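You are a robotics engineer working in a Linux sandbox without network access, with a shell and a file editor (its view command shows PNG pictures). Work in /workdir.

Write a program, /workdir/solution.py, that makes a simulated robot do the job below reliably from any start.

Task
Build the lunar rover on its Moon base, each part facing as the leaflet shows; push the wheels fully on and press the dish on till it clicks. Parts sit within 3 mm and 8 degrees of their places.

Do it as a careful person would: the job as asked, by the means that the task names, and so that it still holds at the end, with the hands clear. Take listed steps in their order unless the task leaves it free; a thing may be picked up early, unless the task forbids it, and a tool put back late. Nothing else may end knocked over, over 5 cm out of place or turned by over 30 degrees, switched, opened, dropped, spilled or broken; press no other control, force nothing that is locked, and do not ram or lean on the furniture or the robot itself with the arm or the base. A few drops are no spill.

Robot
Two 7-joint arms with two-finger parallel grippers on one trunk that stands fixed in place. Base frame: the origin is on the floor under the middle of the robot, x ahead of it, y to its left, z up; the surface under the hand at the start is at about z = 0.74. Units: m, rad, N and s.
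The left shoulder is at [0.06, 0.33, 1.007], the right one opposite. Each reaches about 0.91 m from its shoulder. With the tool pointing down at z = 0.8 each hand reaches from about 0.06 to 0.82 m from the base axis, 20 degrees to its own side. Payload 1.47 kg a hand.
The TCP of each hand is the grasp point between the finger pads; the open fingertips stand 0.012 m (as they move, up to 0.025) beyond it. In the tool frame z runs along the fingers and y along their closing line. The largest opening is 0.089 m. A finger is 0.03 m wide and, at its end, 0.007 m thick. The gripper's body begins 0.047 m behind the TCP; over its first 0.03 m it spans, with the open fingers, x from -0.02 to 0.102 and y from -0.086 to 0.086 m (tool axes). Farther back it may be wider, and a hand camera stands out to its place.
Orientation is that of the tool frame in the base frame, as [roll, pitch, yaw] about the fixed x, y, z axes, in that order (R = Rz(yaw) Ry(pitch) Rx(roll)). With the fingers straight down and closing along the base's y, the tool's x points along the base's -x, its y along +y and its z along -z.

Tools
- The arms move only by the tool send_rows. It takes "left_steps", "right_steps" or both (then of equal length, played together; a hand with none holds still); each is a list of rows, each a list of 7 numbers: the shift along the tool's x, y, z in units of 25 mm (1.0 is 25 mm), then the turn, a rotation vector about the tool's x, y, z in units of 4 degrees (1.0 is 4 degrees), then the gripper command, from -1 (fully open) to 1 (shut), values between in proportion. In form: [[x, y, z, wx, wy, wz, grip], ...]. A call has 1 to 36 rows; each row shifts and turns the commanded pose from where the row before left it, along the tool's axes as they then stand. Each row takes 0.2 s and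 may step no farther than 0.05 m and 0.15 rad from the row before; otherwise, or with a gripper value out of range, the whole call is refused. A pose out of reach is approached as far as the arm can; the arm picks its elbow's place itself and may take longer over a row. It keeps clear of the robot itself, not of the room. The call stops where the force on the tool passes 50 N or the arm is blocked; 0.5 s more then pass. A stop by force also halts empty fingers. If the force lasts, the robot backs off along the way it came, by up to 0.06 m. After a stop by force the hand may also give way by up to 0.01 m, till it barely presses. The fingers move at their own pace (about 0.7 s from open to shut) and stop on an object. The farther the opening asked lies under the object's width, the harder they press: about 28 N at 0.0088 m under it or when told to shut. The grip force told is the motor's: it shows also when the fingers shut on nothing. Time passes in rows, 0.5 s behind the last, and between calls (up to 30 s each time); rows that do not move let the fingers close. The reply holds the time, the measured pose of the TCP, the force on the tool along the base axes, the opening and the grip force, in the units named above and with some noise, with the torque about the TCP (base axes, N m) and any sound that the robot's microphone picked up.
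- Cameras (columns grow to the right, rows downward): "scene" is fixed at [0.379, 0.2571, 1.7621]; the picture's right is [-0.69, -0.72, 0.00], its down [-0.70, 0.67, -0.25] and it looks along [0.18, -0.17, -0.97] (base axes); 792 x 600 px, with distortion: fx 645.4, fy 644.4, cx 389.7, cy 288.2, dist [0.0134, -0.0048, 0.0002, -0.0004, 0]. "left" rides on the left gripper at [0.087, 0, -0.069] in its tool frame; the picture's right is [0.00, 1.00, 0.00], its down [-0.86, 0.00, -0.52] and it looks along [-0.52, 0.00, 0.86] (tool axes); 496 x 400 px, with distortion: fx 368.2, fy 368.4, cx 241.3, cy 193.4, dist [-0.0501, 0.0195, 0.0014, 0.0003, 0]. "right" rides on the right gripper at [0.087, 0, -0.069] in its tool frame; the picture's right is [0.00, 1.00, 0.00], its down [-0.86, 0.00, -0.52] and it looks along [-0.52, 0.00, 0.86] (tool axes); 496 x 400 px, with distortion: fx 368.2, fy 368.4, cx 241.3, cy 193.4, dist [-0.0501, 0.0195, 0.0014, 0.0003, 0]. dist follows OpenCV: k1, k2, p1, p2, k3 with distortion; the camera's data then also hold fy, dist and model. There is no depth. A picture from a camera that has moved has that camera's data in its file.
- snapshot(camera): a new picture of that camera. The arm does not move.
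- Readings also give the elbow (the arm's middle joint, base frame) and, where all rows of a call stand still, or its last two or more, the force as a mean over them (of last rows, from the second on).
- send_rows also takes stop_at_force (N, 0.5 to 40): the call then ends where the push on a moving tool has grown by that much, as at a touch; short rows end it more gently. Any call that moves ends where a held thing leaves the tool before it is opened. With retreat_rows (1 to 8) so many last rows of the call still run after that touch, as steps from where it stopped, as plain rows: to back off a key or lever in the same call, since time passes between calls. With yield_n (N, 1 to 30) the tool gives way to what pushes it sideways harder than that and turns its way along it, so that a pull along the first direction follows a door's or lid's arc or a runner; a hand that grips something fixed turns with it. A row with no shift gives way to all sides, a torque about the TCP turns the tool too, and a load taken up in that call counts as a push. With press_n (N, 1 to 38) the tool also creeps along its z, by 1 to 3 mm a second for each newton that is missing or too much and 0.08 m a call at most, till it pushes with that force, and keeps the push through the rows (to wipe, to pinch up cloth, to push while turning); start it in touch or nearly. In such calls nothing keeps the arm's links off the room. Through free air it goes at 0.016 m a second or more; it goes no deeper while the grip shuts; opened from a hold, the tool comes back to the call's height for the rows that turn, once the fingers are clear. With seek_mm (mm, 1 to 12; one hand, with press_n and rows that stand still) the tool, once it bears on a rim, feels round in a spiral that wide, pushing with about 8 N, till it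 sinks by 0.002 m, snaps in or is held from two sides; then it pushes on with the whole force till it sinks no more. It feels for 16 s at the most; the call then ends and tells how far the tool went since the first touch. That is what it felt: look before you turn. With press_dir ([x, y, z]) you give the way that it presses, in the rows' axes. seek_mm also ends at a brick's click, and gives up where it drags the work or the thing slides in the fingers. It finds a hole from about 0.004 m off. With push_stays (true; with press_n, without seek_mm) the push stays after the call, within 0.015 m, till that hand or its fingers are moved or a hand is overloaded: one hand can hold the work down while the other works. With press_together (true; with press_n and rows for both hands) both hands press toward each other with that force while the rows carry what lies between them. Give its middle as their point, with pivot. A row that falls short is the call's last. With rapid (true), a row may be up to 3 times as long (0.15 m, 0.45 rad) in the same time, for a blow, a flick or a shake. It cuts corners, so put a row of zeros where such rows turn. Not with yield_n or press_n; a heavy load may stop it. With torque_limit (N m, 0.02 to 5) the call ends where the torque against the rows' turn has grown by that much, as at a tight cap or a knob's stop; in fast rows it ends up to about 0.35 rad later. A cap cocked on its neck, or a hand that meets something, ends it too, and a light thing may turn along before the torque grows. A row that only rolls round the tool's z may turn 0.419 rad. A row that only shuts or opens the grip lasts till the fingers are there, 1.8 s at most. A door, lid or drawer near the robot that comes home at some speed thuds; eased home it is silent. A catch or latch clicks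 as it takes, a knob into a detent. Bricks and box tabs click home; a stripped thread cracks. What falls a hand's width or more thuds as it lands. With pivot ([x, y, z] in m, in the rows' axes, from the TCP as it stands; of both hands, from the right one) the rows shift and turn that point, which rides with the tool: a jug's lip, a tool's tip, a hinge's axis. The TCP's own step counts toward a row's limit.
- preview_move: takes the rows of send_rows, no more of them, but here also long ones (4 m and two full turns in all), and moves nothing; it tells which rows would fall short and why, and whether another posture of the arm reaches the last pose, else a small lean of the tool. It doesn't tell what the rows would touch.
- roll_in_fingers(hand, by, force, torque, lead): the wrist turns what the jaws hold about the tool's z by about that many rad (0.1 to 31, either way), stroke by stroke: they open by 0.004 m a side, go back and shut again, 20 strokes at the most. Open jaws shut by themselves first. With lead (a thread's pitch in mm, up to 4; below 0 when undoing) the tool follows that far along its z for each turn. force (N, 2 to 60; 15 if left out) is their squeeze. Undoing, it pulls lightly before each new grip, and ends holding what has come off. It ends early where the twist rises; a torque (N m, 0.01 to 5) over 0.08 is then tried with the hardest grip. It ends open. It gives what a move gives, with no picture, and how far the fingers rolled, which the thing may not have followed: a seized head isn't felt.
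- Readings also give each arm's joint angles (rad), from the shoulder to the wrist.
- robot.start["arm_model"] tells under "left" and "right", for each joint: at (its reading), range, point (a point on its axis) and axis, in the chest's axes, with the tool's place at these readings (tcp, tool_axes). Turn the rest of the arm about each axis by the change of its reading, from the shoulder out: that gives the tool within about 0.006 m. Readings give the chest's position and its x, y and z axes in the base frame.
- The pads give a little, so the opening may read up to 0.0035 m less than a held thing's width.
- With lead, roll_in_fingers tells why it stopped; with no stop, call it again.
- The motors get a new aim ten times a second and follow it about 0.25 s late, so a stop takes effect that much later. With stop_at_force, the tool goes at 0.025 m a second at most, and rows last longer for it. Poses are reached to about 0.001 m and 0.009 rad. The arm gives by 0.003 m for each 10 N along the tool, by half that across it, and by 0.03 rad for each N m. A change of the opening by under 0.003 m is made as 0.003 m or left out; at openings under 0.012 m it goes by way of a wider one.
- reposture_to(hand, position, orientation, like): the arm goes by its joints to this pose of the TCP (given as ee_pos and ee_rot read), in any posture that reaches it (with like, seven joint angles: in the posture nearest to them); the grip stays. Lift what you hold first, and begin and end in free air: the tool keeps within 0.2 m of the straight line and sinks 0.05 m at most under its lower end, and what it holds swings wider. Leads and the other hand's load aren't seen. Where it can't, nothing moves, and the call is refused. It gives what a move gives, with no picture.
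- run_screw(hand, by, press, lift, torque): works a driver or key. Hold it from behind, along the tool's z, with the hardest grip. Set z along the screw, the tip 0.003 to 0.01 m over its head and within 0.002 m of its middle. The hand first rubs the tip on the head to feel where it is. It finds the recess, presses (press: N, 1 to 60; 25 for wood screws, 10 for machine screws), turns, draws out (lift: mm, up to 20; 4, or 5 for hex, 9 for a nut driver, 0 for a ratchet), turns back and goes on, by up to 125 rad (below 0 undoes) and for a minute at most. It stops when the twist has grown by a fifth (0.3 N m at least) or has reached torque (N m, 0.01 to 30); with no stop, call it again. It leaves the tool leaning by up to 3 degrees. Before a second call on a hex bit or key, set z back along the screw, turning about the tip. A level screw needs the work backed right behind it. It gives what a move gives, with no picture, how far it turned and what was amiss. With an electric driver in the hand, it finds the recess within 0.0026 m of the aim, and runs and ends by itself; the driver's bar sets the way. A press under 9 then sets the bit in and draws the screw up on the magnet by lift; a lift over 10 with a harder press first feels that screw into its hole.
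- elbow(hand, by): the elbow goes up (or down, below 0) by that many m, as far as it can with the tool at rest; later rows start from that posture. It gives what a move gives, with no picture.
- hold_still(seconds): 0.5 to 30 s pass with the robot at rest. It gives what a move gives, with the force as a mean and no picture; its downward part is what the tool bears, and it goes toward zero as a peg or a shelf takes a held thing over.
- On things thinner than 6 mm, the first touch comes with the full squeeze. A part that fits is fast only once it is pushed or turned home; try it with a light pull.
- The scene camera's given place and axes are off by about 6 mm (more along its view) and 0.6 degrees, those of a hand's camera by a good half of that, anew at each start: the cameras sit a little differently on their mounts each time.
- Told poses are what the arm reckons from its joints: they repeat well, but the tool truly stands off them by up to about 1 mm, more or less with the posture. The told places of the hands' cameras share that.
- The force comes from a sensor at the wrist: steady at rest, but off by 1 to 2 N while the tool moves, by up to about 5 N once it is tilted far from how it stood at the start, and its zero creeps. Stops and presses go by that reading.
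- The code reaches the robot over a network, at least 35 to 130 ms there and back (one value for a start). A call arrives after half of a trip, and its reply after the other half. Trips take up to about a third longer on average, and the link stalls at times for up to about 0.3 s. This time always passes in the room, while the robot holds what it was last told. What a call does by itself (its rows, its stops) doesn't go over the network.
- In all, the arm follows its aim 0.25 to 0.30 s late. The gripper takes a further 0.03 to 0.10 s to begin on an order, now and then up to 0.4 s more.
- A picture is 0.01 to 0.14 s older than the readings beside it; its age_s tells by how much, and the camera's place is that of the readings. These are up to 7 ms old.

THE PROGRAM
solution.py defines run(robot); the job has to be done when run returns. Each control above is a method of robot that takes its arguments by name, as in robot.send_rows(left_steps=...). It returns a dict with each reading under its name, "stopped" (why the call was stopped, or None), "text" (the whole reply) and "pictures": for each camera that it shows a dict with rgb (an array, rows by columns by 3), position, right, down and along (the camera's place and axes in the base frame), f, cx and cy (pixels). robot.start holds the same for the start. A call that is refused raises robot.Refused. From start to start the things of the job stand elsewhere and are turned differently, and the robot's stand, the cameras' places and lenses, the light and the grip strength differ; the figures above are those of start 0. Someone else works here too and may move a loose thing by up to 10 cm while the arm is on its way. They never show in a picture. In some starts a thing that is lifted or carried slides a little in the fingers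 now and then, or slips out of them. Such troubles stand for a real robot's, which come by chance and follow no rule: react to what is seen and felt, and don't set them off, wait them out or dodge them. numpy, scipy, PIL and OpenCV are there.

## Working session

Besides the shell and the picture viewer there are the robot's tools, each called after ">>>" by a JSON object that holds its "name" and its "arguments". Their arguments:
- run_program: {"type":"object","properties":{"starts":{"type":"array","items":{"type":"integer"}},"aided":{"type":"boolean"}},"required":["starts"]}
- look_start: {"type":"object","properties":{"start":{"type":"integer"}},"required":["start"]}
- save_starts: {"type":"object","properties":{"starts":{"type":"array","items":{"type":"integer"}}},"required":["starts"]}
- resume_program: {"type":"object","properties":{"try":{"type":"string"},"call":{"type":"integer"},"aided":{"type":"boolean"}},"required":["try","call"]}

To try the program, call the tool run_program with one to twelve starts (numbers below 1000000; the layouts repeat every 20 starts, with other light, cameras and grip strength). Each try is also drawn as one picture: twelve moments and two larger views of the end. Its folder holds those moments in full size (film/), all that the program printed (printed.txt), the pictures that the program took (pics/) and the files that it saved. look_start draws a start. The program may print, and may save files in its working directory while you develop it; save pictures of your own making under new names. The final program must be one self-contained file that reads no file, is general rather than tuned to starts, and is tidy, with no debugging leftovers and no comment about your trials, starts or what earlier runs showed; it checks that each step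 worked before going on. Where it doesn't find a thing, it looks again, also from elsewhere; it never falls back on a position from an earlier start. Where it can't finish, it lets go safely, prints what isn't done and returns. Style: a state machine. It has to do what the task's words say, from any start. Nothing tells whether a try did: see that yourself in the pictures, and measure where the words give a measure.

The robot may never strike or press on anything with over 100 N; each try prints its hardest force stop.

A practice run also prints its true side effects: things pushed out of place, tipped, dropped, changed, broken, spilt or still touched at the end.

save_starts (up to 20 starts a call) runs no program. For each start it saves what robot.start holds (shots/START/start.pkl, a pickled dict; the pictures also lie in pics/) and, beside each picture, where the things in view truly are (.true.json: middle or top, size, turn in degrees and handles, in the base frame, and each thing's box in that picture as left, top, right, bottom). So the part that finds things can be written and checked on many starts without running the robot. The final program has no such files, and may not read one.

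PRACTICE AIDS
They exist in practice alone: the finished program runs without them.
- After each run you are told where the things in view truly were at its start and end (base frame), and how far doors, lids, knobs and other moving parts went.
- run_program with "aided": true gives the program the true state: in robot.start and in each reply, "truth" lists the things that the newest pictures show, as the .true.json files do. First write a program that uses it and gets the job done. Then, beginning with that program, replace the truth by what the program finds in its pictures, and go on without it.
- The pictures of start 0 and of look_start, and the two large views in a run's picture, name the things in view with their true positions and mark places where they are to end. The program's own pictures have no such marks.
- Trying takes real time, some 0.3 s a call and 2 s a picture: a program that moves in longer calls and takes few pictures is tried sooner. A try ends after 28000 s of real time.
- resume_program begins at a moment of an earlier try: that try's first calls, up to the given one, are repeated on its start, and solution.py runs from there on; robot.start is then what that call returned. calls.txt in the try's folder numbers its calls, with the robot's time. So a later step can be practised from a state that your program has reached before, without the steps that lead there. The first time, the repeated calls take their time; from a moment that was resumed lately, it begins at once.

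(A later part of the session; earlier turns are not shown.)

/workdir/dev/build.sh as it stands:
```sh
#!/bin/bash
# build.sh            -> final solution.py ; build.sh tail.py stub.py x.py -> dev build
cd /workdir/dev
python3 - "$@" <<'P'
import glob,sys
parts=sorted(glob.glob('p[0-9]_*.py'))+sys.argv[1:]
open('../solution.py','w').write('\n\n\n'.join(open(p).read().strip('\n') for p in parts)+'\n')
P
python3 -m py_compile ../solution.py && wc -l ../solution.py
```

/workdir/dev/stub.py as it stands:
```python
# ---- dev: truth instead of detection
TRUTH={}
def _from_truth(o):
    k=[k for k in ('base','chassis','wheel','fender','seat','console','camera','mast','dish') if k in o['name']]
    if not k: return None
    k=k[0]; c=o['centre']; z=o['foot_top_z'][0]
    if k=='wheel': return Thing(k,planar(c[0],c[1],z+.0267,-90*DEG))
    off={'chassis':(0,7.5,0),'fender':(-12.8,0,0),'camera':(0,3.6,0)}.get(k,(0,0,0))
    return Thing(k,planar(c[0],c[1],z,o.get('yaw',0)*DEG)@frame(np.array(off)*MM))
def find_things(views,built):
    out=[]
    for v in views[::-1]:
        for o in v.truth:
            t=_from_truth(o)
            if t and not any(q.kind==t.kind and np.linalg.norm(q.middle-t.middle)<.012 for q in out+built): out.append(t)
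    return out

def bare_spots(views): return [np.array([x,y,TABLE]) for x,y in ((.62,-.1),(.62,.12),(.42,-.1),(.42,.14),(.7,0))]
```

```bash
cd /workdir/dev; cat p4_fit.py lib.py; ./build.sh tail.py
```

```text
# ---------------------------------------------------------------- fitting shapes to pictures

def slopes(trace, local, view):
    """How far each point of a trace moves across its edge with each of the shape's six motions."""
    steps = view.pixels(apply(local, trace.points)[:, None] + 1e-5 * np.eye(3)) - trace.pixels[:, None]
    slope = np.einsum("nki,ni->nk", steps, trace.normal) / 1e-5 @ local[:3, :3]
    return np.c_[slope, np.cross(trace.points, slope)]


def match(trace, view, sigma):
    """The offset of the picture's edge from each point of a trace, and how much to trust it."""
    limit = max(2.0, np.ceil(2.5 * sigma))
    offsets = np.arange(-limit, limit + 0.01, 0.5)
    step, level = trace.contrast(view, offsets)
    strength = (step / (level + 40))[:, 1:-1]
    clear = strength ** 2 / (strength ** 2 + 0.08 ** 2)
    clear *= (step[:, 1:-1] >= step[:, :-2]) & (step[:, 1:-1] > step[:, 2:])
    best = np.argmax(clear * np.sqrt(strength) * np.exp(-0.5 * (offsets[1:-1] / sigma) ** 2), 1)
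    rows = np.arange(len(best))
    before, peak, after = (step[rows, best + k] for k in range(3))
    vertex = 0.25 * (before - after) / np.minimum(before - 2 * peak + after, -1e-6)
    offset = offsets[best + 1] + np.clip(vertex, -0.5, 0.5)
    return offset, clear[rows, best] * np.exp(-0.5 * (offset / sigma) ** 2)


def refine(shape, pose, views, slack, others=(), prior=None, sigmas=(3, 2, 1.5, 1, 0.8)):
    """Fits a shape's pose to the views' edges; slack is how far it may go (mm and degrees, own axes).

    Gives the pose and its support: the share of the shape's edges that the pictures bear out.
    """
    stiffness = np.diag(1 / (np.array(slack, float) * np.repeat((MM, DEG), 3)) ** 2)
    blockers = [view.blockers(others) if others is not None else np.zeros((0, 3, 3)) for view in views]
    to_prior, support = inverse(pose if prior is None else prior), 0.0
    for sigma in sigmas:
        normal, pull = stiffness.copy(), -stiffness @ twist_of(to_prior @ pose)
        found = expected = 0.0
        for view, blocker in zip(views, blockers):
            local = inverse(view.pose) @ pose
            trace = Trace(shape, local, view, blocker)
            if len(trace.points) < 8:
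                continue
            offset, trust = match(trace, view, sigma)
            slope = slopes(trace, local, view)
            weighted = slope.T * (trust * trace.weight) / max(sigma, 1.0) ** 2
            normal += weighted @ slope
            pull += weighted @ offset
            found += trust @ trace.weight
            expected += trace.weight.sum()
        pose = pose @ nudge(np.linalg.solve(normal, pull))
        support = found / (expected + 5)
    return pose, support


def shift_scores(maps, layers, pixels, weight, reach):
    """The weighted sum of maps[layer] over the pixels, for each shift of them all by up to reach."""
    steps = np.arange(-reach, reach + 1)
    x, y = (np.clip(np.rint(pixels[:, k, None]).astype(int) + steps, 0, maps.shape[2 - k] - 1) for k in (0, 1))
    return np.tensordot(weight, maps[layers[:, None, None], y[:, :, None], x[:, None, :]], 1)


def edge_scores(trace, view, reach):
    layers = np.rint(np.arctan2(trace.normal[:, 1], trace.normal[:, 0]) * 8 / np.pi).astype(int) % 8
    return shift_scores(view.edges, layers, trace.pixels, trace.weight / (trace.weight.sum() + 5), reach)


def best_shift(scores):
    row, column = np.unravel_index(np.argmax(scores), scores.shape)
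    return scores[row, column], np.array([column, row]) - len(scores) // 2


def slide(pose, point, view, shift, normal=EZ):
    """Moves a pose within a plane so that this point of it goes by that many pixels in the view."""
    basis = np.linalg.svd(normal[None])[2][1:]
    pixel = view.project(point)
    slope = (view.project(point + MM * basis) - pixel) / MM
    return shifted(pose, np.linalg.lstsq(slope.T, shift, rcond=None)[0] @ basis)


def locate(shape, pose, view, slack, others=(), reach=20, turns=(0,), axis=EZ, depths=(0,), tries=1):
    """Finds a shape near a pose, and gives its pose and support.

    Tries turns about the axis, shifts across it and depths (mm) along the line of sight; refines the best.
    """
    blockers, to_camera, trials = view.blockers(others), inverse(view.pose), []
    sight = unit(apply(pose, shape.middle) - view.pose[:3, 3])
    for angle, depth in product(turns, depths):
        turned = frame(pose[:3, 3] + depth * MM * (sight - sight @ axis * axis), rot(axis * angle * DEG) @ pose[:3, :3])
        trace = Trace(shape, to_camera @ turned, view, blockers, 4)
        if len(trace.points) >= 8:
            score, shift = best_shift(edge_scores(trace, view, reach))
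            trials.append((score, slide(turned, apply(turned, trace.points.mean(0)), view, shift, axis)))
    starts = [pose] + [start for _, start in sorted(trials, key=lambda trial: -trial[0])[:tries]]
    return max((refine(shape, start, [view], slack, others) for start in starts), key=lambda fit: fit[1])


def locate_in(axes, thing, view, slack, others=(), **search):
    """locate with the slack and the turns counted about other axes than the thing's own."""
    offset = inverse(axes) @ thing.pose
    axes, support = locate(Shape().add(thing.shape, offset), axes, view, slack, others, **search)
    return axes @ offset, support


def painted(shape, pose, view, others=()):
    """How well a shape's paints agree with the view, and how much of the shape shows."""
    skin = Skin(shape, inverse(view.pose) @ pose, view, view.blockers(others))
    return skin.scores(view, 0).item(), skin.shown


def calibrate(views):
    """How the camera truly sits on its mount, from the open fingers in these views; None if they don't show."""
    view = copy(views[0])
    view.rgb, view.tool, view.eye = np.max([item.rgb for item in views], 0), inverse(MOUNT), np.eye(4)
    marks = Shape().add(finger_marks(np.mean([item.opening for item in views])), view.tool)
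    slack, nominal = (3, 3, 3, 0.3, 0.3, 0.3), np.eye(4)
    starts = [frame((x * MM, y * MM, 0)) for x in (-4, 0, 4) for y in (-4, 0, 4)]
    pose, support = max((refine(marks, start, [view], slack, None, nominal, (9, 6, 4, 3, 2, 1.5, 1, 1))
                         for start in starts), key=lambda fit: fit[1])
    return inverse(pose) if support > 0.5 else None
import pickle,json,glob,sys,os,time
_here=os.path.dirname(os.path.abspath(__file__))
for _f in sorted(glob.glob(_here+'/p[0-9]_*.py')): exec(compile(open(_f).read(),_f,'exec'))
np.set_printoptions(suppress=True,linewidth=200)
def start(s): return pickle.load(open(f'/workdir/shots/{s}/start.pkl','rb'))
def from_truth(o):
    k=[k for k in ('base','chassis','wheel','fender','seat','console','camera','mast','dish') if k in o['name']]
    if not k: return None
    k=k[0]; c=o['centre']; z=o['foot_top_z'][0]
    if k=='wheel': return Thing(k,planar(c[0],c[1],z+.0267,o['yaw']*DEG))
    off={'chassis':(0,7.5,0),'fender':(-12.8,0,0),'camera':(0,3.6,0)}.get(k,(0,0,0))
    return Thing(k,planar(c[0],c[1],z,o.get('yaw',0)*DEG)@frame(np.array(off)*MM))
def truth(s):
    seen={}
    for f in glob.glob(f'/workdir/shots/{s}/pics/*.true.json'):
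        for o in json.load(open(f))['things']: seen[(o['name'],tuple(o['centre']))]=o
    out=[t for t in map(from_truth,seen.values()) if t]
    f=[t for t in out if t.kind=='fender']; fy=np.median([yaw_of(t.pose) for t in f])
    for t in out:
        if t.kind=='wheel': t.pose=planar(*t.pose[:3,3],fy)
    return out
def draw(view,things,scale=2,crop=None,gamma=1):
    im=cv2.resize((255*(np.clip(view.rgb,0,255)/255)**gamma).astype(np.uint8),None,fx=scale,fy=scale,interpolation=cv2.INTER_CUBIC)
    inv=inverse(view.pose)
    for t in things:
        tr=Trace(t.shape,inv@t.pose,view,view.blockers([q for q in things if q is not t]),6/scale)
        for u in (tr.pixels+.5)*scale-.5: cv2.circle(im,(int(u[0]*16),int(u[1]*16)),12,(255,0,255),-1,cv2.LINE_AA,4)
    return np.ascontiguousarray(im[::-1,::-1])
def mont(ims,cols,name='/workdir/pics/m.png'):
    h=max(i.shape[0] for i in ims); w=max(i.shape[1] for i in ims)
    ims=[np.pad(i,((0,h-i.shape[0]),(0,w-i.shape[1]),(0,0))) for i in ims]; ims+=[np.zeros_like(ims[0])]*(-len(ims)%cols)
    cv2.imwrite(name,np.vstack([np.hstack(ims[i:i+cols]) for i in range(0,len(ims),cols)])[...,::-1])
class Run:
    def __init__(s,name):
        s.dir=sorted(glob.glob(f'/workdir/runs/{name}*'))[0]; s.log=pickle.load(open(s.dir+'/log.pkl','rb'))
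        s.pics=[f for f in sorted(glob.glob(s.dir+'/pics/*.png'),key=lambda f:int(os.path.basename(f).split('_')[0])) if not os.path.basename(f).startswith('000')]
        s.pics=s.pics[len(s.pics)-max(v['pic'] for v in s.log['views']):]
    def view(s,i):
        d=s.log['views'][i]; C=d['tool']@MOUNT
        p=dict(rgb=cv2.imread(s.pics[d['pic']-1])[...,::-1],f=d['focal'][0],fy=d['focal'][1],cx=d['centre'][0],cy=d['centre'][1],dist=d['dist'],right=C[:3,0],down=C[:3,1],along=C[:3,2])
        eye=d['eye'] if not np.allclose(d['eye'],np.eye(4)) else [v['eye'] for v in s.log['views'] if v['cam']==d['cam']][-1]
        v=View(p,d['tool'][:3,3],d['opening'],eye); v.truth=d['truth']; v.id=i; v.cam=d['cam']; return v
    def fits(s,i):
        out=[]
        for f in s.log['fits']:
            if f['view']==i:
                sh=Shape(); sh.__dict__.update(f['shape']); out.append(type('F',(),dict(f,shape=sh,others=[Thing(*o) for o in f['others']]))())
        return out
def survey(name):
    r=Run(name); n=8 if int(name[:3])>=15 else 4; V=[r.view(i) for i in range(n)]
    for vs in (V[:n//2],V[n//2:]):
        eye=calibrate(vs)
        if eye is None: print('NO CALIBRATION',name); continue
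        for v in vs: v.eye=eye
    T=[]
    for v in V:
        for o in v.truth:
            t=from_truth(o)
            if t and not any(q.kind==t.kind and np.linalg.norm(q.middle-t.middle)<.012 for q in T): T.append(t)
    if not T: T=truth(int(r.dir.split('start')[1])%20)
    fy=np.median([yaw_of(t.pose) for t in T if t.kind=='fender'])
    for t in T:
        if t.kind=='wheel': t.pose=planar(*t.pose[:3,3],fy)
    return V,T
def checkpoint(run,call=None,name=None,k=0):
    ck=pickle.load(open(run.dir+'/ck.pkl','rb'))
    if call is None: call=[c for c,(n,_) in ck.items() if n==name][k]
    memo={}
    def dec(e):
        if e[0]=='ref': return memo[e[1]]
        if e[0]=='shape': return SHAPES[e[1]]
        if e[0] in('robot','noshape'): return None
        if e[0]=='obj':
            o=memo[e[1]]=object.__new__(globals()[e[2]]); o.__dict__.update({k:dec(v) for k,v in e[3].items()}); return o
        if e[0]=='list': return [dec(v) for v in e[1]]
        if e[0]=='dict': return {k:dec(v) for k,v in e[1].items()}
        return e[1]
    return dec(pickle.loads(ck[call][1]))
def tw(T): t=twist_of(T); return '%s %s'%((t[:3]*1e3).round(1),(t[3:]/DEG).round(1))
2090 ../solution.py
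```

>>> {"name": "run_program", "arguments": {"starts": [225,227,229,232,223,230,220,221]}}

```text
start 225: the program ran to its end; ended at 341 s after 208 calls; force stops 0; side effects: none; picture: runs/019_start225/film.png
truly, at the start (base frame, m): moon base middle [0.67, 0.124, 0.756], turned 79.0 degrees; rover chassis middle [0.614, 0.425, 0.77], turned -78.0 degrees; rover wheel middle [0.537, -0.114, 0.77], turned -106.0 degrees; orange fender middle [0.627, -0.108, 0.758], turned -84.0 degrees; rover wheel middle [0.542, -0.164, 0.77], turned -106.0 degrees; orange fender middle [0.634, -0.18, 0.758], turned -84.0 degrees; rover wheel middle [0.547, -0.213, 0.77], turned -106.0 degrees; orange fender middle [0.721, -0.098, 0.758], turned -84.0 degrees; rover wheel middle [0.552, -0.263, 0.77], turned -106.0 degrees; orange fender middle [0.728, -0.171, 0.758], turned -84.0 degrees; blue rover seat middle [0.625, 0.313, 0.767], turned -78.0 degrees; blue rover seat middle [0.689, 0.326, 0.767], turned -78.0 degrees; black console middle [0.566, 0.303, 0.764], turned -78.0 degrees; gold camera middle [0.752, 0.34, 0.763], turned -78.0 degrees; antenna mast middle [0.746, -0.247, 0.777], turned -84.0 degrees; gold dish antenna middle [0.664, -0.265, 0.761], turned 153.0 degrees
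truly, at the end (base frame, m): moon base middle [0.67, 0.124, 0.756], turned 79.0 degrees; rover chassis middle [0.614, 0.424, 0.77], turned -78.0 degrees; rover wheel middle [0.537, -0.114, 0.77], turned -106.0 degrees; orange fender middle [0.627, -0.108, 0.758], turned -84.0 degrees; rover wheel middle [0.542, -0.164, 0.77], turned -106.0 degrees; orange fender middle [0.634, -0.18, 0.758], turned -84.0 degrees; rover wheel middle [0.547, -0.213, 0.77], turned -106.0 degrees; orange fender middle [0.721, -0.098, 0.758], turned -84.0 degrees; rover wheel middle [0.552, -0.263, 0.77], turned -106.0 degrees; orange fender middle [0.728, -0.171, 0.758], turned -84.0 degrees; blue rover seat middle [0.625, 0.313, 0.767], turned -78.0 degrees; blue rover seat middle [0.689, 0.326, 0.767], turned -78.0 degrees; black console middle [0.566, 0.303, 0.764], turned -78.0 degrees; gold camera middle [0.752, 0.34, 0.763], turned -78.0 degrees; antenna mast middle [0.746, -0.247, 0.777], turned -84.0 degrees; gold dish antenna middle [0.664, -0.265, 0.761], turned 153.0 degrees
chassis: not seen in the fingers
chassis: no table felt under it
chassis: no table felt under it
chassis: no table felt under it
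chassis: no table felt under it
chassis: no table felt under it
chassis: no table felt under it
chassis: no table felt under it
chassis: no table felt under it
chassis: no table felt under it
chassis: no table felt under it
Not done: chassis, wheel, wheel, wheel, wheel, fender, fender, fender, fender, seat, seat, console, camera, mast, dish, the dish's click
real 501 s, calls 208, pics 20

start 227: the program ran to its end; ended at 1543 s after 936 calls; force stops 0; side effects: none; picture: runs/019_start227/film.png
truly, at the start (base frame, m): moon base middle [0.63, 0.064, 0.756], turned 62.0 degrees; rover chassis middle [0.591, 0.378, 0.77], turned -86.0 degrees; rover wheel middle [0.495, -0.14, 0.77], turned -115.0 degrees; orange fender middle [0.585, -0.143, 0.758], turned -90.0 degrees; rover wheel middle [0.495, -0.19, 0.77], turned -115.0 degrees; orange fender middle [0.585, -0.216, 0.758], turned -90.0 degrees; rover wheel middle [0.495, -0.24, 0.77], turned -115.0 degrees; orange fender middle [0.68, -0.143, 0.758], turned -90.0 degrees; rover wheel middle [0.495, -0.29, 0.77], turned -115.0 degrees; orange fender middle [0.68, -0.216, 0.758], turned -90.0 degrees; blue rover seat middle [0.585, 0.266, 0.767], turned -86.0 degrees; blue rover seat middle [0.65, 0.27, 0.767], turned -86.0 degrees; black console middle [0.525, 0.265, 0.764], turned -86.0 degrees; gold camera middle [0.715, 0.274, 0.763], turned -86.0 degrees; antenna mast middle [0.69, -0.293, 0.777], turned -90.0 degrees; gold dish antenna middle [0.617, -0.304, 0.761], turned -113.0 degrees
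truly, at the end (base frame, m): moon base middle [0.63, 0.064, 0.756], turned 62.0 degrees; rover chassis middle [0.637, 0.06, 0.782], turned 62.0 degrees; rover wheel middle [0.716, 0.08, 0.786], turned -28.0 degrees; orange fender middle [0.586, -0.144, 0.758], turned -94.0 degrees; rover wheel middle [0.597, 0.145, 0.786], turned 150.0 degrees; orange fender middle [0.585, -0.216, 0.758], turned -90.0 degrees; rover wheel middle [0.544, 0.048, 0.786], turned 151.0 degrees; orange fender middle [0.681, -0.145, 0.758], turned -91.0 degrees; rover wheel middle [0.664, -0.017, 0.786], turned 148.0 degrees; orange fender middle [0.68, -0.218, 0.758], turned -90.0 degrees; blue rover seat middle [0.585, 0.266, 0.767], turned -86.0 degrees; blue rover seat middle [0.65, 0.27, 0.767], turned -86.0 degrees; black console middle [0.525, 0.265, 0.764], turned -86.0 degrees; gold camera middle [0.715, 0.274, 0.763], turned -86.0 degrees; antenna mast middle [0.69, -0.293, 0.777], turned -90.0 degrees; gold dish antenna middle [0.617, -0.304, 0.761], turned -113.0 degrees
fender: no way to bring it
fender: no way to bring it
fender: no way to bring it
fender: the grip failed
fender: no way to bring it
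fender: the grip failed
fender: the grip failed
fender: no way to bring it
fender: the grip failed
fender: the grip failed
fender: the grip failed
Not done: fender, fender, fender, fender, seat, seat, console, camera, mast, dish, the dish's click
real 2616 s, calls 936, pics 129

start 229: the program ran to its end; ended at 2733 s after 1680 calls; force stops 0; side effects: none; picture: runs/019_start229/film.png
truly, at the start (base frame, m): moon base middle [0.637, 0.01, 0.756], turned -152.0 degrees; rover chassis middle [0.597, 0.342, 0.77], turned 83.0 degrees; rover wheel middle [0.495, -0.19, 0.77], turned -108.0 degrees; orange fender middle [0.585, -0.193, 0.758], turned -90.0 degrees; rover wheel middle [0.495, -0.24, 0.77], turned -108.0 degrees; orange fender middle [0.585, -0.266, 0.758], turned -90.0 degrees; rover wheel middle [0.495, -0.29, 0.77], turned -108.0 degrees; orange fender middle [0.68, -0.193, 0.758], turned -90.0 degrees; rover wheel middle [0.495, -0.34, 0.77], turned -108.0 degrees; orange fender middle [0.68, -0.266, 0.758], turned -90.0 degrees; blue rover seat middle [0.572, 0.221, 0.767], turned -92.0 degrees; blue rover seat middle [0.637, 0.218, 0.767], turned -92.0 degrees; black console middle [0.512, 0.226, 0.764], turned -92.0 degrees; gold camera middle [0.701, 0.216, 0.763], turned -92.0 degrees; antenna mast middle [0.69, -0.343, 0.777], turned -90.0 degrees; gold dish antenna middle [0.596, -0.35, 0.761], turned 136.0 degrees
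truly, at the end (base frame, m): moon base middle [0.637, 0.01, 0.756], turned -152.0 degrees; rover chassis middle [0.634, 0.017, 0.782], turned -153.0 degrees; rover wheel middle [0.717, -0.026, 0.786], turned -63.0 degrees; orange fender middle [0.709, -0.029, 0.804], turned 27.0 degrees; rover wheel middle [0.655, 0.096, 0.786], turned 117.0 degrees; orange fender middle [0.565, 0.049, 0.804], turned -153.0 degrees; rover wheel middle [0.619, -0.075, 0.786], turned -85.0 degrees; orange fender middle [0.648, 0.092, 0.804], turned 27.0 degrees; rover wheel middle [0.557, 0.046, 0.786], turned 117.0 degrees; orange fender middle [0.627, -0.072, 0.804], turned -153.0 degrees; blue rover seat middle [0.629, -0.019, 0.813], turned -153.0 degrees; blue rover seat middle [0.665, 0.0, 0.813], turned -153.0 degrees; black console middle [0.628, 0.028, 0.81], turned -153.0 degrees; gold camera middle [0.568, 0.094, 0.809], turned -153.0 degrees; antenna mast middle [0.612, 0.113, 0.823], turned 62.0 degrees; gold dish antenna middle [0.612, 0.113, 0.865], turned -68.0 degrees
fender: no way to bring it
fender: no way to bring it
fender: no way to bring it
fender: slid in the fingers
fender: no way to bring it
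fender: the grip failed
fender: slid in the fingers
fender: slid in the fingers
fender: slid in the fingers
fender: no way to bring it
fender: no way to bring it
fender: the fingers met something
fender: the fingers met something
fender: no way to bring it
fender: no way to bring it
fender: the grip failed
fender: slid in the fingers
The rover is built.
real 4399 s, calls 1680, pics 226

start 232: the program ran to its end; ended at 1034 s after 627 calls; force stops 0; side effects: none; picture: runs/019_start232/film.png
truly, at the start (base frame, m): moon base middle [0.505, 0.021, 0.756], turned 57.0 degrees; rover chassis middle [0.537, 0.319, 0.77], turned -90.0 degrees; rover wheel middle [0.445, -0.19, 0.77], turned -114.0 degrees; orange fender middle [0.535, -0.193, 0.758], turned -90.0 degrees; rover wheel middle [0.445, -0.24, 0.77], turned -114.0 degrees; orange fender middle [0.535, -0.266, 0.758], turned -90.0 degrees; rover wheel middle [0.445, -0.29, 0.77], turned -114.0 degrees; orange fender middle [0.63, -0.193, 0.758], turned -90.0 degrees; rover wheel middle [0.445, -0.34, 0.77], turned -114.0 degrees; orange fender middle [0.63, -0.266, 0.758], turned -90.0 degrees; blue rover seat middle [0.525, 0.207, 0.767], turned -90.0 degrees; blue rover seat middle [0.59, 0.207, 0.767], turned -90.0 degrees; black console middle [0.465, 0.21, 0.764], turned -90.0 degrees; gold camera middle [0.654, 0.207, 0.763], turned -90.0 degrees; antenna mast middle [0.64, -0.343, 0.777], turned -90.0 degrees; gold dish antenna middle [0.573, -0.342, 0.761], turned -19.0 degrees
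truly, at the end (base frame, m): moon base middle [0.505, 0.021, 0.756], turned 57.0 degrees; rover chassis middle [0.511, 0.017, 0.782], turned 56.0 degrees; rover wheel middle [0.479, 0.104, 0.786], turned 146.0 degrees; orange fender middle [0.536, -0.191, 0.758], turned -95.0 degrees; rover wheel middle [0.592, 0.029, 0.786], turned 146.0 degrees; orange fender middle [0.537, -0.264, 0.758], turned -91.0 degrees; rover wheel middle [0.418, 0.013, 0.786], turned -33.0 degrees; orange fender middle [0.632, -0.191, 0.758], turned -90.0 degrees; rover wheel middle [0.531, -0.062, 0.786], turned -33.0 degrees; orange fender middle [0.632, -0.264, 0.758], turned -90.0 degrees; blue rover seat middle [0.525, 0.207, 0.767], turned -90.0 degrees; blue rover seat middle [0.59, 0.207, 0.767], turned -90.0 degrees; black console middle [0.465, 0.21, 0.764], turned -90.0 degrees; gold camera middle [0.655, 0.207, 0.763], turned -90.0 degrees; antenna mast middle [0.642, -0.342, 0.777], turned -90.0 degrees; gold dish antenna middle [0.575, -0.341, 0.761], turned -19.0 degrees
wheel: slid in the fingers
fender: no way to bring it
fender: no way to bring it
fender: no way to bring it
fender: no way to bring it
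fender: slid in the fingers
fender: no table felt under it
fender: no table felt under it
fender: no table felt under it
fender: no table felt under it
fender: no table felt under it
fender: no table felt under it
Not done: fender, fender, fender, fender, seat, seat, console, camera, mast, dish, the dish's click
real 2079 s, calls 627, pics 82

start 223: the program did not end by itself; ended at 496 s after 370 calls; force stops 0; side effects: none; picture: runs/019_start223/film.png
truly, at the start (base frame, m): moon base middle [0.481, 0.18, 0.756], turned -96.0 degrees; rover chassis middle [0.429, 0.481, 0.77], turned -96.0 degrees; rover wheel middle [0.345, -0.04, 0.77], turned -106.0 degrees; orange fender middle [0.435, -0.043, 0.758], turned -90.0 degrees; rover wheel middle [0.345, -0.09, 0.77], turned -106.0 degrees; orange fender middle [0.435, -0.116, 0.758], turned -90.0 degrees; rover wheel middle [0.345, -0.14, 0.77], turned -106.0 degrees; orange fender middle [0.53, -0.043, 0.758], turned -90.0 degrees; rover wheel middle [0.345, -0.19, 0.77], turned -106.0 degrees; orange fender middle [0.53, -0.116, 0.758], turned -90.0 degrees; blue rover seat middle [0.405, 0.371, 0.767], turned -96.0 degrees; blue rover seat middle [0.47, 0.364, 0.767], turned -96.0 degrees; black console middle [0.346, 0.38, 0.764], turned -96.0 degrees; gold camera middle [0.534, 0.358, 0.763], turned -96.0 degrees; antenna mast middle [0.54, -0.193, 0.777], turned -90.0 degrees; gold dish antenna middle [0.445, -0.191, 0.761], turned -90.0 degrees
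truly, at the end (base frame, m): moon base middle [0.481, 0.18, 0.756], turned -96.0 degrees; rover chassis middle [0.474, 0.181, 0.782], turned -96.0 degrees; rover wheel middle [0.407, 0.133, 0.786], turned -29.0 degrees; orange fender middle [0.435, -0.043, 0.758], turned -90.0 degrees; rover wheel middle [0.543, 0.118, 0.786], turned 39.0 degrees; orange fender middle [0.435, -0.116, 0.758], turned -90.0 degrees; rover wheel middle [0.419, 0.242, 0.786], turned 16.0 degrees; orange fender middle [0.53, -0.043, 0.758], turned -90.0 degrees; rover wheel middle [0.555, 0.227, 0.786], turned 8.0 degrees; orange fender middle [0.53, -0.116, 0.758], turned -90.0 degrees; blue rover seat middle [0.405, 0.371, 0.767], turned -96.0 degrees; blue rover seat middle [0.47, 0.364, 0.767], turned -96.0 degrees; black console middle [0.346, 0.38, 0.764], turned -96.0 degrees; gold camera middle [0.534, 0.358, 0.763], turned -96.0 degrees; antenna mast middle [0.54, -0.193, 0.777], turned -90.0 degrees; gold dish antenna middle [0.445, -0.191, 0.761], turned -90.0 degrees
chassis: doesn't seem to sit right
wheel: slid in the fingers
fender: not where it was

start 230: the program ran to its end; ended at 1631 s after 983 calls; force stops 0; side effects: none; picture: runs/019_start230/film.png
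truly, at the start (base frame, m): moon base middle [0.441, 0.005, 0.756], turned -81.0 degrees; rover chassis middle [0.414, 0.32, 0.77], turned -87.0 degrees; rover wheel middle [0.345, -0.19, 0.77], turned -111.0 degrees; orange fender middle [0.435, -0.193, 0.758], turned -90.0 degrees; rover wheel middle [0.345, -0.24, 0.77], turned -111.0 degrees; orange fender middle [0.435, -0.266, 0.758], turned -90.0 degrees; rover wheel middle [0.345, -0.29, 0.77], turned -111.0 degrees; orange fender middle [0.53, -0.193, 0.758], turned -90.0 degrees; rover wheel middle [0.345, -0.34, 0.77], turned -111.0 degrees; orange fender middle [0.53, -0.266, 0.758], turned -90.0 degrees; blue rover seat middle [0.407, 0.207, 0.767], turned -87.0 degrees; blue rover seat middle [0.472, 0.21, 0.767], turned -87.0 degrees; black console middle [0.347, 0.207, 0.764], turned -87.0 degrees; gold camera middle [0.537, 0.213, 0.763], turned -87.0 degrees; antenna mast middle [0.54, -0.343, 0.777], turned -90.0 degrees; gold dish antenna middle [0.47, -0.329, 0.761], turned -173.0 degrees
truly, at the end (base frame, m): moon base middle [0.441, 0.005, 0.756], turned -81.0 degrees; rover chassis middle [0.434, 0.003, 0.782], turned -82.0 degrees; rover wheel middle [0.366, 0.049, 0.786], turned 9.0 degrees; orange fender middle [0.381, -0.051, 0.804], turned -82.0 degrees; rover wheel middle [0.501, 0.068, 0.786], turned 9.0 degrees; orange fender middle [0.368, 0.041, 0.804], turned 98.0 degrees; rover wheel middle [0.382, -0.059, 0.786], turned -172.0 degrees; orange fender middle [0.547, -0.165, 0.762], turned -4.0 degrees; rover wheel middle [0.516, -0.04, 0.786], turned -172.0 degrees; orange fender middle [0.53, -0.266, 0.758], turned -90.0 degrees; blue rover seat middle [0.407, 0.207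, 0.767], turned -87.0 degrees; blue rover seat middle [0.472, 0.21, 0.767], turned -87.0 degrees; black console middle [0.347, 0.207, 0.764], turned -87.0 degrees; gold camera middle [0.537, 0.213, 0.763], turned -87.0 degrees; antenna mast middle [0.54, -0.343, 0.777], turned -90.0 degrees; gold dish antenna middle [0.47, -0.329, 0.761], turned -173.0 degrees
fender: no way to bring it
fender: no way to bring it
fender: no way to bring it
fender: no way to bring it
fender: slid in the fingers
fender: slid in the fingers
fender: no way to bring it
fender: slid in the fingers
fender: not found
fender: not found
fender: slid in the fingers
fender: no table felt under it
fender: no table felt under it
fender: no table felt under it
fender: no table felt under it
fender: no table felt under it
fender: no table felt under it
fender: no table felt under it
fender: no table felt under it
Not done: fender, fender, seat, seat, console, camera, mast, dish, the dish's click
real 2763 s, calls 983, pics 128

start 220: the simulator could not run this start; take another

start 221: the program ran to its end; ended at 1110 s after 682 calls; force stops 0; side effects: none; picture: runs/019_start221/film.png
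truly, at the start (base frame, m): moon base middle [0.587, 0.032, 0.756], turned -105.0 degrees; rover chassis middle [0.568, 0.374, 0.77], turned -96.0 degrees; rover wheel middle [0.495, -0.14, 0.77], turned -118.0 degrees; orange fender middle [0.585, -0.143, 0.758], turned -90.0 degrees; rover wheel middle [0.495, -0.19, 0.77], turned -118.0 degrees; orange fender middle [0.585, -0.216, 0.758], turned -90.0 degrees; rover wheel middle [0.495, -0.24, 0.77], turned -118.0 degrees; orange fender middle [0.68, -0.143, 0.758], turned -90.0 degrees; rover wheel middle [0.495, -0.29, 0.77], turned -118.0 degrees; orange fender middle [0.68, -0.216, 0.758], turned -90.0 degrees; blue rover seat middle [0.545, 0.263, 0.767], turned -96.0 degrees; blue rover seat middle [0.609, 0.257, 0.767], turned -96.0 degrees; black console middle [0.485, 0.272, 0.764], turned -96.0 degrees; gold camera middle [0.674, 0.25, 0.763], turned -96.0 degrees; antenna mast middle [0.69, -0.293, 0.777], turned -90.0 degrees; gold dish antenna middle [0.63, -0.304, 0.761], turned -47.0 degrees
truly, at the end (base frame, m): moon base middle [0.587, 0.032, 0.756], turned -105.0 degrees; rover chassis middle [0.579, 0.034, 0.782], turned -104.0 degrees; rover wheel middle [0.666, 0.069, 0.786], turned -14.0 degrees; orange fender middle [0.587, -0.142, 0.758], turned -90.0 degrees; rover wheel middle [0.507, -0.004, 0.786], turned 165.0 degrees; orange fender middle [0.587, -0.215, 0.758], turned -90.0 degrees; rover wheel middle [0.639, -0.038, 0.786], turned -13.0 degrees; orange fender middle [0.682, -0.142, 0.758], turned -90.0 degrees; orange fender middle [0.688, -0.225, 0.76], turned -94.0 degrees; blue rover seat middle [0.545, 0.263, 0.767], turned -96.0 degrees; blue rover seat middle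 [0.609, 0.257, 0.767], turned -96.0 degrees; black console middle [0.485, 0.272, 0.764], turned -96.0 degrees; gold camera middle [0.674, 0.25, 0.763], turned -96.0 degrees; antenna mast middle [0.692, -0.292, 0.777], turned -90.0 degrees; gold dish antenna middle [0.632, -0.303, 0.761], turned -47.0 degrees; teal rover tray middle [0.568, 0.34, 0.745], turned -96.0 degrees
chassis: doesn't seem to sit right
fender: no way to bring it
fender: no way to bring it
fender: no way to bring it
fender: no way to bring it
fender: no way to bring it
fender: slid in the fingers
fender: no table felt under it
fender: no table felt under it
fender: no table felt under it
fender: no table felt under it
fender: no table felt under it
Not done: fender, fender, fender, fender, seat, seat, console, camera, mast, dish, the dish's click
real 2191 s, calls 682, pics 91
```

```bash
cd /workdir; ls runs/019_start225 runs/019_start223; cat runs/019_start225/dev.txt | cut -c1-220 | head -70; tail -5 runs/019_start223/printed.txt; tail -12 runs/019_start223/dev.txt | cut -c1-220
```

```text
runs/019_start223:
calls.txt
dev.txt
film
film.png
pics
printed.txt
solution.py

runs/019_start225:
calls.txt
ck.pkl
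dev.txt
film
film.png
log.pkl
pics
printed.txt
solution.py
#0 t0 r0 SURVEY chassis 
   base [670.6 124.8 740. ] [ 0.   0.  78.9] chas(614,426,770) whee(552,-263,771) whee(537,-114,771) whee(542,-163,771) whee(547,-213,771) fend(727,-171,758)! fend(633,-180,758)! fend(626,-108,758)! fend(721,-99,758)! se
#43 t0 r123 CHOOSE chassis 
#43 t0 r123 APPROACH chassis left [622. 427. 744.] cost 3.3 w85 lean 0/0 roll 183/7
   v8 closer chassis score 0.72 moved [ 0.  -0.1  0.3] [0.1 0.  0. ]
#53 t0 r151 GRASP chassis 
   v9 grasp sup 0.64 moved [-0.2  0.  -0.1] [ 0.2 -0.1 -0. ]
#59 t0 r162 CARRY chassis 
#70 t108 r185 ALIGN chassis 
   v10 measure_held sup 0.18 moved [-2.2  0.2 -0.1] [-0.1 35.5 -0.1]
!! SETBACK not seen in the fingers
#72 t0 r191 PUT_ASIDE chassis 
#83 t130 r219 SET_DOWN chassis 
   #85 t136 l 24 {'stop_at_force': 2} [0.6154, 0.4252, 0.7809] F [0.0, 0.2, -1.6] o 0.0848 stopped in row 23 (left hand): force 
   #86 t137 l 1  [0.6157, 0.4252, 0.7809] F [0.4, 0.2, -0.9] o 0.0848  
   #87 t137 l 1  [0.6159, 0.4252, 0.7807] F [0.0, 0.3, 1.2] o 0.0848  
!! SETBACK no table felt under it
#87 t137 r232 PUT_ASIDE chassis 
#90 t141 r237 SET_DOWN chassis 
   #92 t147 l 24 {'stop_at_force': 2} [0.6153, 0.4263, 0.7809] F [0.0, -0.1, -1.6] o 0.0848 stopped in row 23 (left hand): force 
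   #93 t148 l 1  [0.6156, 0.4262, 0.7809] F [0.3, -0.3, -0.8] o 0.0848  
   #94 t149 l 1  [0.6161, 0.4263, 0.7804] F [0.1, -0.1, 1.3] o 0.0848  
!! SETBACK no table felt under it
#94 t149 r249 PUT_ASIDE chassis 
#97 t152 r253 SET_DOWN chassis 
   #99 t158 l 24 {'stop_at_force': 2} [0.6165, 0.4262, 0.7807] F [0.2, 0.1, 0.1] o 0.0848 stopped in row 23 (left hand): force 
!! SETBACK no table felt under it
#99 t158 r262 PUT_ASIDE chassis 
#102 t162 r267 SET_DOWN chassis 
   #104 t168 l 24 {'stop_at_force': 2} [0.6155, 0.4258, 0.7806] F [0.6, 0.1, -0.3] o 0.0848 stopped in row 23 (left hand): force 
!! SETBACK no table felt under it
#104 t168 r276 PUT_ASIDE chassis 
#107 t171 r282 SET_DOWN chassis 
   #109 t178 l 24 {'stop_at_force': 2} [0.6156, 0.4257, 0.7805] F [0.3, 0.0, 0.1] o 0.0848 stopped in row 23 (left hand): force 
!! SETBACK no table felt under it
#109 t178 r290 PUT_ASIDE chassis 
#112 t181 r296 SET_DOWN chassis 
   #114 t187 l 24 {'stop_at_force': 2} [0.6166, 0.4262, 0.7804] F [0.1, 0.2, -0.2] o 0.0848 stopped in row 24 (left hand): force 
!! SETBACK no table felt under it
#114 t187 r306 PUT_ASIDE chassis 
#117 t191 r313 SET_DOWN chassis 
   #119 t197 l 24 {'stop_at_force': 2} [0.6155, 0.4257, 0.7803] F [0.1, 0.1, 0.1] o 0.0848 stopped in row 24 (left hand): force 
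!! SETBACK no table felt under it
#119 t197 r324 PUT_ASIDE chassis 
#122 t201 r329 SET_DOWN chassis 
   #124 t207 l 24 {'stop_at_force': 2} [0.6159, 0.426, 0.7805] F [0.4, -0.1, 0.1] o 0.0848 stopped in row 24 (left hand): force 
!! SETBACK no table felt under it
#124 t207 r336 PUT_ASIDE chassis 
#127 t211 r342 SET_DOWN chassis 
   #129 t217 l 24 {'stop_at_force': 2} [0.6151, 0.4259, 0.7803] F [0.1, 0.0, -0.2] o 0.0848 stopped in row 23 (left hand): force 
!! SETBACK no table felt under it
#129 t217 r349 PUT_ASIDE chassis 
#132 t221 r353 SET_DOWN chassis 
   #134 t227 l 24 {'stop_at_force': 2} [0.6163, 0.4259, 0.7806] F [0.4, -0.1, 0.1] o 0.0848 stopped in row 24 (left hand): force 
!! SETBACK no table felt under it
#134 t227 r363 PUT_ASIDE chassis 
#137 t231 r370 SET_DOWN chassis 
   #139 t237 l 24 {'stop_at_force': 2} [0.6163, 0.426, 0.7803] F [0.4, -0.2, -0.1] o 0.0848 stopped in row 24 (left hand): force 
#144 t0 r385 SURVEY chassis 
   base [670.6 124.9 740. ] [ 0.   0.  78.9] chas(615,425,770) whee(546,-213,771) whee(537,-114,771) whee(551,-263,771) whee(542,-164,771) fend(626,-109,758)! fend(633,-181,758)! fend(727,-171,758)! fend(720,-99,758)! se
#196 t0 r468 CHOOSE chassis 
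#196 t0 r468 FINISH chassis 
chassis: doesn't seem to sit right
wheel: slid in the fingers
fender: not where it was
   #295 t415 l 26 {'stop_at_force': 2.5} [0.4061, 0.1213, 0.7914] F [-0.2, -0.2, 0.9] o 0.0528 stopped in row 26 (left hand): force 
   #296 t416 l 1  [0.406, 0.1213, 0.7915] F [-0.1, 0.0, 0.4] o 0.0528  
   #297 t416 l 1  [0.4063, 0.1219, 0.7918] F [-0.1, -2.8, 0.3] o 0.0528  
#297 t416 r630 RELEASE wheel off [-0.   0.   0.4] [ 0.1  0.1 -0.1]
   v39 find_rover sup 0.74 moved [ 0.1 -0.4 -0. ] [0.  0.1 0. ]
   v39 release sup 0.79 moved [0.1 0.1 0.3] [ 0.7  0.6 -0.1]
   judge wheel short 0.1 aside 0.4 turn 0.6 sup 0.79 True
#302 t0 r636 CHOOSE wheel 
#302 t0 r637 APPROACH fender right [ 433. -100.  747.] cost 15.4 w22 lean 33/10 roll 103/149
   v40 closer fender score 0.21 moved [3.6 2.3 1.5] [ 1.8 -0.  -4.2]
!! SETBACK not where it was
#314 t0 r650 SURVEY fender 
```

```bash
cd /workdir; grep -n "base \[" runs/019_start*/dev.txt | cut -c1-420 | awk -F: '!s[$1]++'; cat dev/p2_models.py | sed -n 95,218p
```

```text
runs/019_start220/dev.txt:2:   base [554.4 104.5 740. ] [  -0.    -0.  -176.2] chas(582,427,770) whee(488,-157,771) whee(491,-206,771) whee(484,-106,771) whee(494,-256,771) fend(673,-170,758)! fend(668,-97,758)! fend(574,-103,758)! fend(598,-169,762)! seat(629,313,767) seat(564,316,767) dish(594,-251,760) came(693,310,763) cons(504,323,765) mast(689,-246,777)
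runs/019_start221/dev.txt:2:   base [585.6  31.2 740. ] [  -0.    -0.  -104.7] chas(566,373,770) whee(494,-241,771) whee(494,-291,771) whee(494,-142,771) whee(494,-191,771) fend(583,-217,758)! fend(678,-218,758)! fend(583,-144,758)! fend(678,-144,758)! seat(543,263,767) seat(607,256,767) dish(628,-306,760) came(671,250,763) cons(483,272,765) mast(688,-295,777)
runs/019_start223/dev.txt:2:   base [480.9 179.5 740. ] [ -0.   -0.  -95.8] chas(430,481,770) whee(343,-40,771) whee(343,-90,771) whee(342,-190,771) whee(342,-140,771) fend(528,-43,758)! fend(433,-43,758)! fend(527,-116,758)! fend(433,-117,755)! seat(470,364,767) seat(406,371,767) dish(442,-191,760) came(534,357,763) cons(346,380,765) mast(538,-193,777)
runs/019_start225/dev.txt:2:   base [670.6 124.8 740. ] [ 0.   0.  78.9] chas(614,426,770) whee(552,-263,771) whee(537,-114,771) whee(542,-163,771) whee(547,-213,771) fend(727,-171,758)! fend(633,-180,758)! fend(626,-108,758)! fend(721,-99,758)! seat(626,313,767) seat(690,328,767) dish(664,-265,760) came(753,341,763) cons(566,303,765) mast(746,-247,777)
runs/019_start227/dev.txt:2:   base [627.9  63.5 740. ] [ 0.   0.  61.5] chas(589,377,770) whee(494,-240,771) whee(494,-190,771) whee(494,-140,771) whee(494,-290,771) fend(583,-214,758)! fend(678,-215,758)! fend(583,-142,758)! fend(677,-143,758)! seat(584,264,767) seat(649,269,767) dish(616,-303,760) came(712,273,763) cons(523,264,765) mast(689,-292,777)
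runs/019_start229/dev.txt:2:   base [638.9  10.2 740. ] [  -0.    -0.  -152.4] chas(598,343,770) whee(496,-240,771) whee(496,-290,771) whee(496,-190,771) whee(496,-340,771) fend(680,-266,758)! fend(586,-266,758)! fend(586,-192,758)! fend(680,-192,758)! seat(639,219,767) seat(573,222,767) dish(597,-350,760) came(703,217,763) cons(513,227,765) mast(691,-343,777)
runs/019_start230/dev.txt:2:   base [440.7   4.8 740. ] [  0.    0.  -81.3] chas(413,320,770) whee(344,-240,771) whee(344,-190,771) whee(344,-290,771) whee(344,-340,771) fend(434,-265,758)! fend(529,-265,758)! fend(529,-191,758)! fend(434,-191,758)! seat(472,211,767) seat(407,208,767) dish(469,-329,760) came(536,214,763) cons(346,207,765) mast(539,-342,777)
runs/019_start232/dev.txt:2:   base [503.9  20.1 740. ] [ 0.   0.  56.9] chas(536,317,770) whee(445,-291,771) whee(445,-191,771) whee(445,-241,771) whee(444,-341,771) fend(628,-267,758)! fend(629,-193,758)! fend(534,-267,758)! fend(534,-192,758)! seat(589,205,767) seat(524,205,767) dish(572,-343,760) came(653,205,763) cons(464,208,765) mast(640,-344,777)


def dish_shape():
    shape = Shape().lathe([(8.9, 0), (8.9, 11)], GREY)
    shape.lathe([(8.9, 11), (17.4, 12), (27, 18.1), (27, 20.8), (17.4, 14.5), (6, 11.9)], GOLD, sides=36, crease=0.3)
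    return shape.lathe([(6, 11.9), (6, 32.6)], GREY)


SHAPES = {"base": base_shape(), "chassis": chassis_shape(), "wheel": wheel_shape(), "fender": fender_shape(),
          "seat": seat_shape(), "console": console_shape(), "camera": camera_shape(), "mast": mast_shape(),
          "dish": dish_shape()}
TABLE = 0.740
FLOORS = (TABLE, TABLE + 4 * MM)  # the table's top and the trays' floor


@lru_cache(None)
def symmetries(kind):
    """The turns that leave a part looking as before."""
    angles = np.arange(0, 360, 15) * DEG
    if kind == "wheel":
        return np.array([frame(rotation=rot(EZ * flip) @ rot(EX * a)) for flip in (0, np.pi) for a in angles])
    if kind in ("mast", "dish"):
        return np.array([frame(rotation=rot(EZ * a)) for a in angles])
    return np.eye(4)[None]


@lru_cache(None)
def rests(kind):
    """The ways that a part can lie on a level top, upright first: poses that put its weight over the origin."""
    tris = SHAPES[kind].tris
    volumes = np.linalg.det(tris)
    weight = 1.15 * volumes @ tris.sum(1) / (4 * volumes.sum())  # the socket at the origin is hollow
    planes = ConvexHull(tris.reshape(-1, 3)).equations
    downs, heights = planes[:, :3], -planes[:, :3] @ weight - planes[:, 3]
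    stable = ((weight + heights[:, None] * downs) @ downs.T + planes[:, 3]).max(1) < 0.02 * MM
    found = []
    for k in sorted(np.flatnonzero(stable), key=lambda k: downs[k, 2]):
        if all((symmetries(kind)[:, :3, :3] @ downs[k] @ pose[2, :3]).min() > -np.cos(12 * DEG) for pose in found):
            axes = Rotation.align_vectors([-EZ, EX], [downs[k], EX + 0.01 * EY], [1e6, 1])[0].as_matrix()
            found.append(frame(EZ * heights[k] - axes @ weight, axes))
    return found[:1] if kind in ("base", "chassis") else found


@dataclass(eq=False)
class Thing:
    kind: str
    pose: np.ndarray
    shape: Shape = None

    def __post_init__(self):
        self.shape = self.shape or SHAPES[self.kind]

    @property
    def cloud(self):
        return apply(self.pose, self.shape.cloud)

    @property
    def middle(self):
        return apply(self.pose, self.shape.middle)


@dataclass(eq=False)
class Place:
    """Where a part belongs on its host, the way that it goes on there, and how far."""
    kind: str
    host: str
    pose: np.ndarray
    way: np.ndarray
    depth: float
    part: Thing = None
    done: bool = False


SAG = {"fender": frame((0.3 * MM, 0, 0.55 * MM), rot(EY * 4.5 * DEG))}  # a fender's weight leans it on its stud


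def leaflet():
    """The places in the leaflet's order."""
    def stud(kind, x, y, yaw=0.0):
        return Place(kind, "chassis", planar(x * MM, y * MM, 33.7 * MM, yaw), -EZ, 10.4 * MM)

    corners = [(side, y) for side in (-1, 1) for y in (-68, 68)]
    return [Place("chassis", "base", frame(EZ * 15.5 * MM), -EZ, 16 * MM),
            *(Place("wheel", "chassis", frame(np.array([54.5 * side, y, 30]) * MM), -side * EX, 20.4 * MM)
              for side, y in corners),
            *(stud("fender", 33 * side, y, np.pi * (side < 0)) for side, y in corners),
            stud("seat", -21, 22), stud("seat", 21, 22), stud("console", 0, -20),
            stud("camera", 24, -103), stud("mast", -24, -103),
            Place("dish", "mast", frame(EZ * 58 * MM), -EZ, 7.2 * MM)]


# ---------------------------------------------------------------- the hand

OPEN, EMPTY = 0.0887, 0.002
DOWN = np.diag([-1.0, 1.0, -1.0])
CAMERA_PITCH = 31.1 * DEG
MOUNT = frame((0.087, 0, -0.069), rot(-EY * CAMERA_PITCH) @ rot(EZ * np.pi / 2))


def finger_reach(opening):
    """How far the fingertips stand beyond the TCP."""
    return np.sqrt(0.055 ** 2 - ((opening - 0.0183) / 2) ** 2) - 0.031


@lru_cache(16)
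def fingers_shape(opening):
    """Both fingers in the tool's axes, a little larger than they are."""
    tip, inner = finger_reach(opening) / MM, opening / 2 / MM
    shape = Shape()
    for side in (-1, 1):
        shape.box((-16.5, 16.5), (side * (inner - 0.4), side * (inner + 8.5)), (tip - 42, tip + 1), BLACK)
        shape.box((-11, 11), (side * (inner + 1), side * (inner + 18)), (tip - 75, tip - 9), BLACK)
    return shape


def finger_marks(opening):
    """The fingers' edges that the hand's camera sees against the room."""
    tip, inner = finger_reach(opening) / MM - 0.35, opening / 2 / MM
    shape = Shape()
    for side in (-1, 1):
        pad, joint, back = (side * (inner + y) for y in (0.1, 2, 7.66))
        shape.mark([(-14.3, pad, tip - 27), (-14.3, pad, tip + 0.1), (14.3, pad, tip + 0.1)], -side * EY)
        shape.mark([(15.4, joint, tip - 0.1), (15.4, back, tip - 0.1), (15.4, back, tip - 11)], EX)
    return shape
```

```bash
cd /workdir/dev; free -m; cat /sys/fs/cgroup/memory.max /sys/fs/cgroup/memory.events /sys/fs/cgroup/memory.peak 2>/dev/null; nproc; dmesg 2>/dev/null | tail -3; tail -3 ../runs/019_start223/calls.txt | cut -c1-200; ls ../runs/019_start220; tail -3 ../runs/019_start220/dev.txt | cut -c1-200; cat show.py; python3 show.py 019_start225 "[9,10]" 2 2
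```

```text
               total        used        free      shared  buff/cache   available
Mem:            3987         338        3714          13         116        3648
Swap:              0           0           0
2
368 494.5 s send_rows
369 495.6 s hold_still
370 495.6 s snapshot
dev.txt
pics
printed.txt
solution.py
   #305 t446 l 15 {'stop_at_force': 4} [0.5861, -0.1677, 0.7948] F [-0.9, -1.5, -0.1] o 0.0508 stopped in row 15 (left hand): force 
!! SETBACK the fingers met something
#306 t448 r670 SURVEY fender 
from lib import *
r=Run(sys.argv[1]); ids=eval(sys.argv[2]); cols=int(sys.argv[3]); sc=float(sys.argv[4]); ims=[]
for i in ids:
    v=r.view(i); im=draw(v,r.fits(i) if len(sys.argv)<6 else [],sc,gamma=.8)
    cv2.putText(im,'v%d '%i+' '.join('%.2f'%f.support for f in r.fits(i)),(5,im.shape[0]-8),0,.6,(255,255,0),2); ims.append(im)
mont(ims,cols)
```

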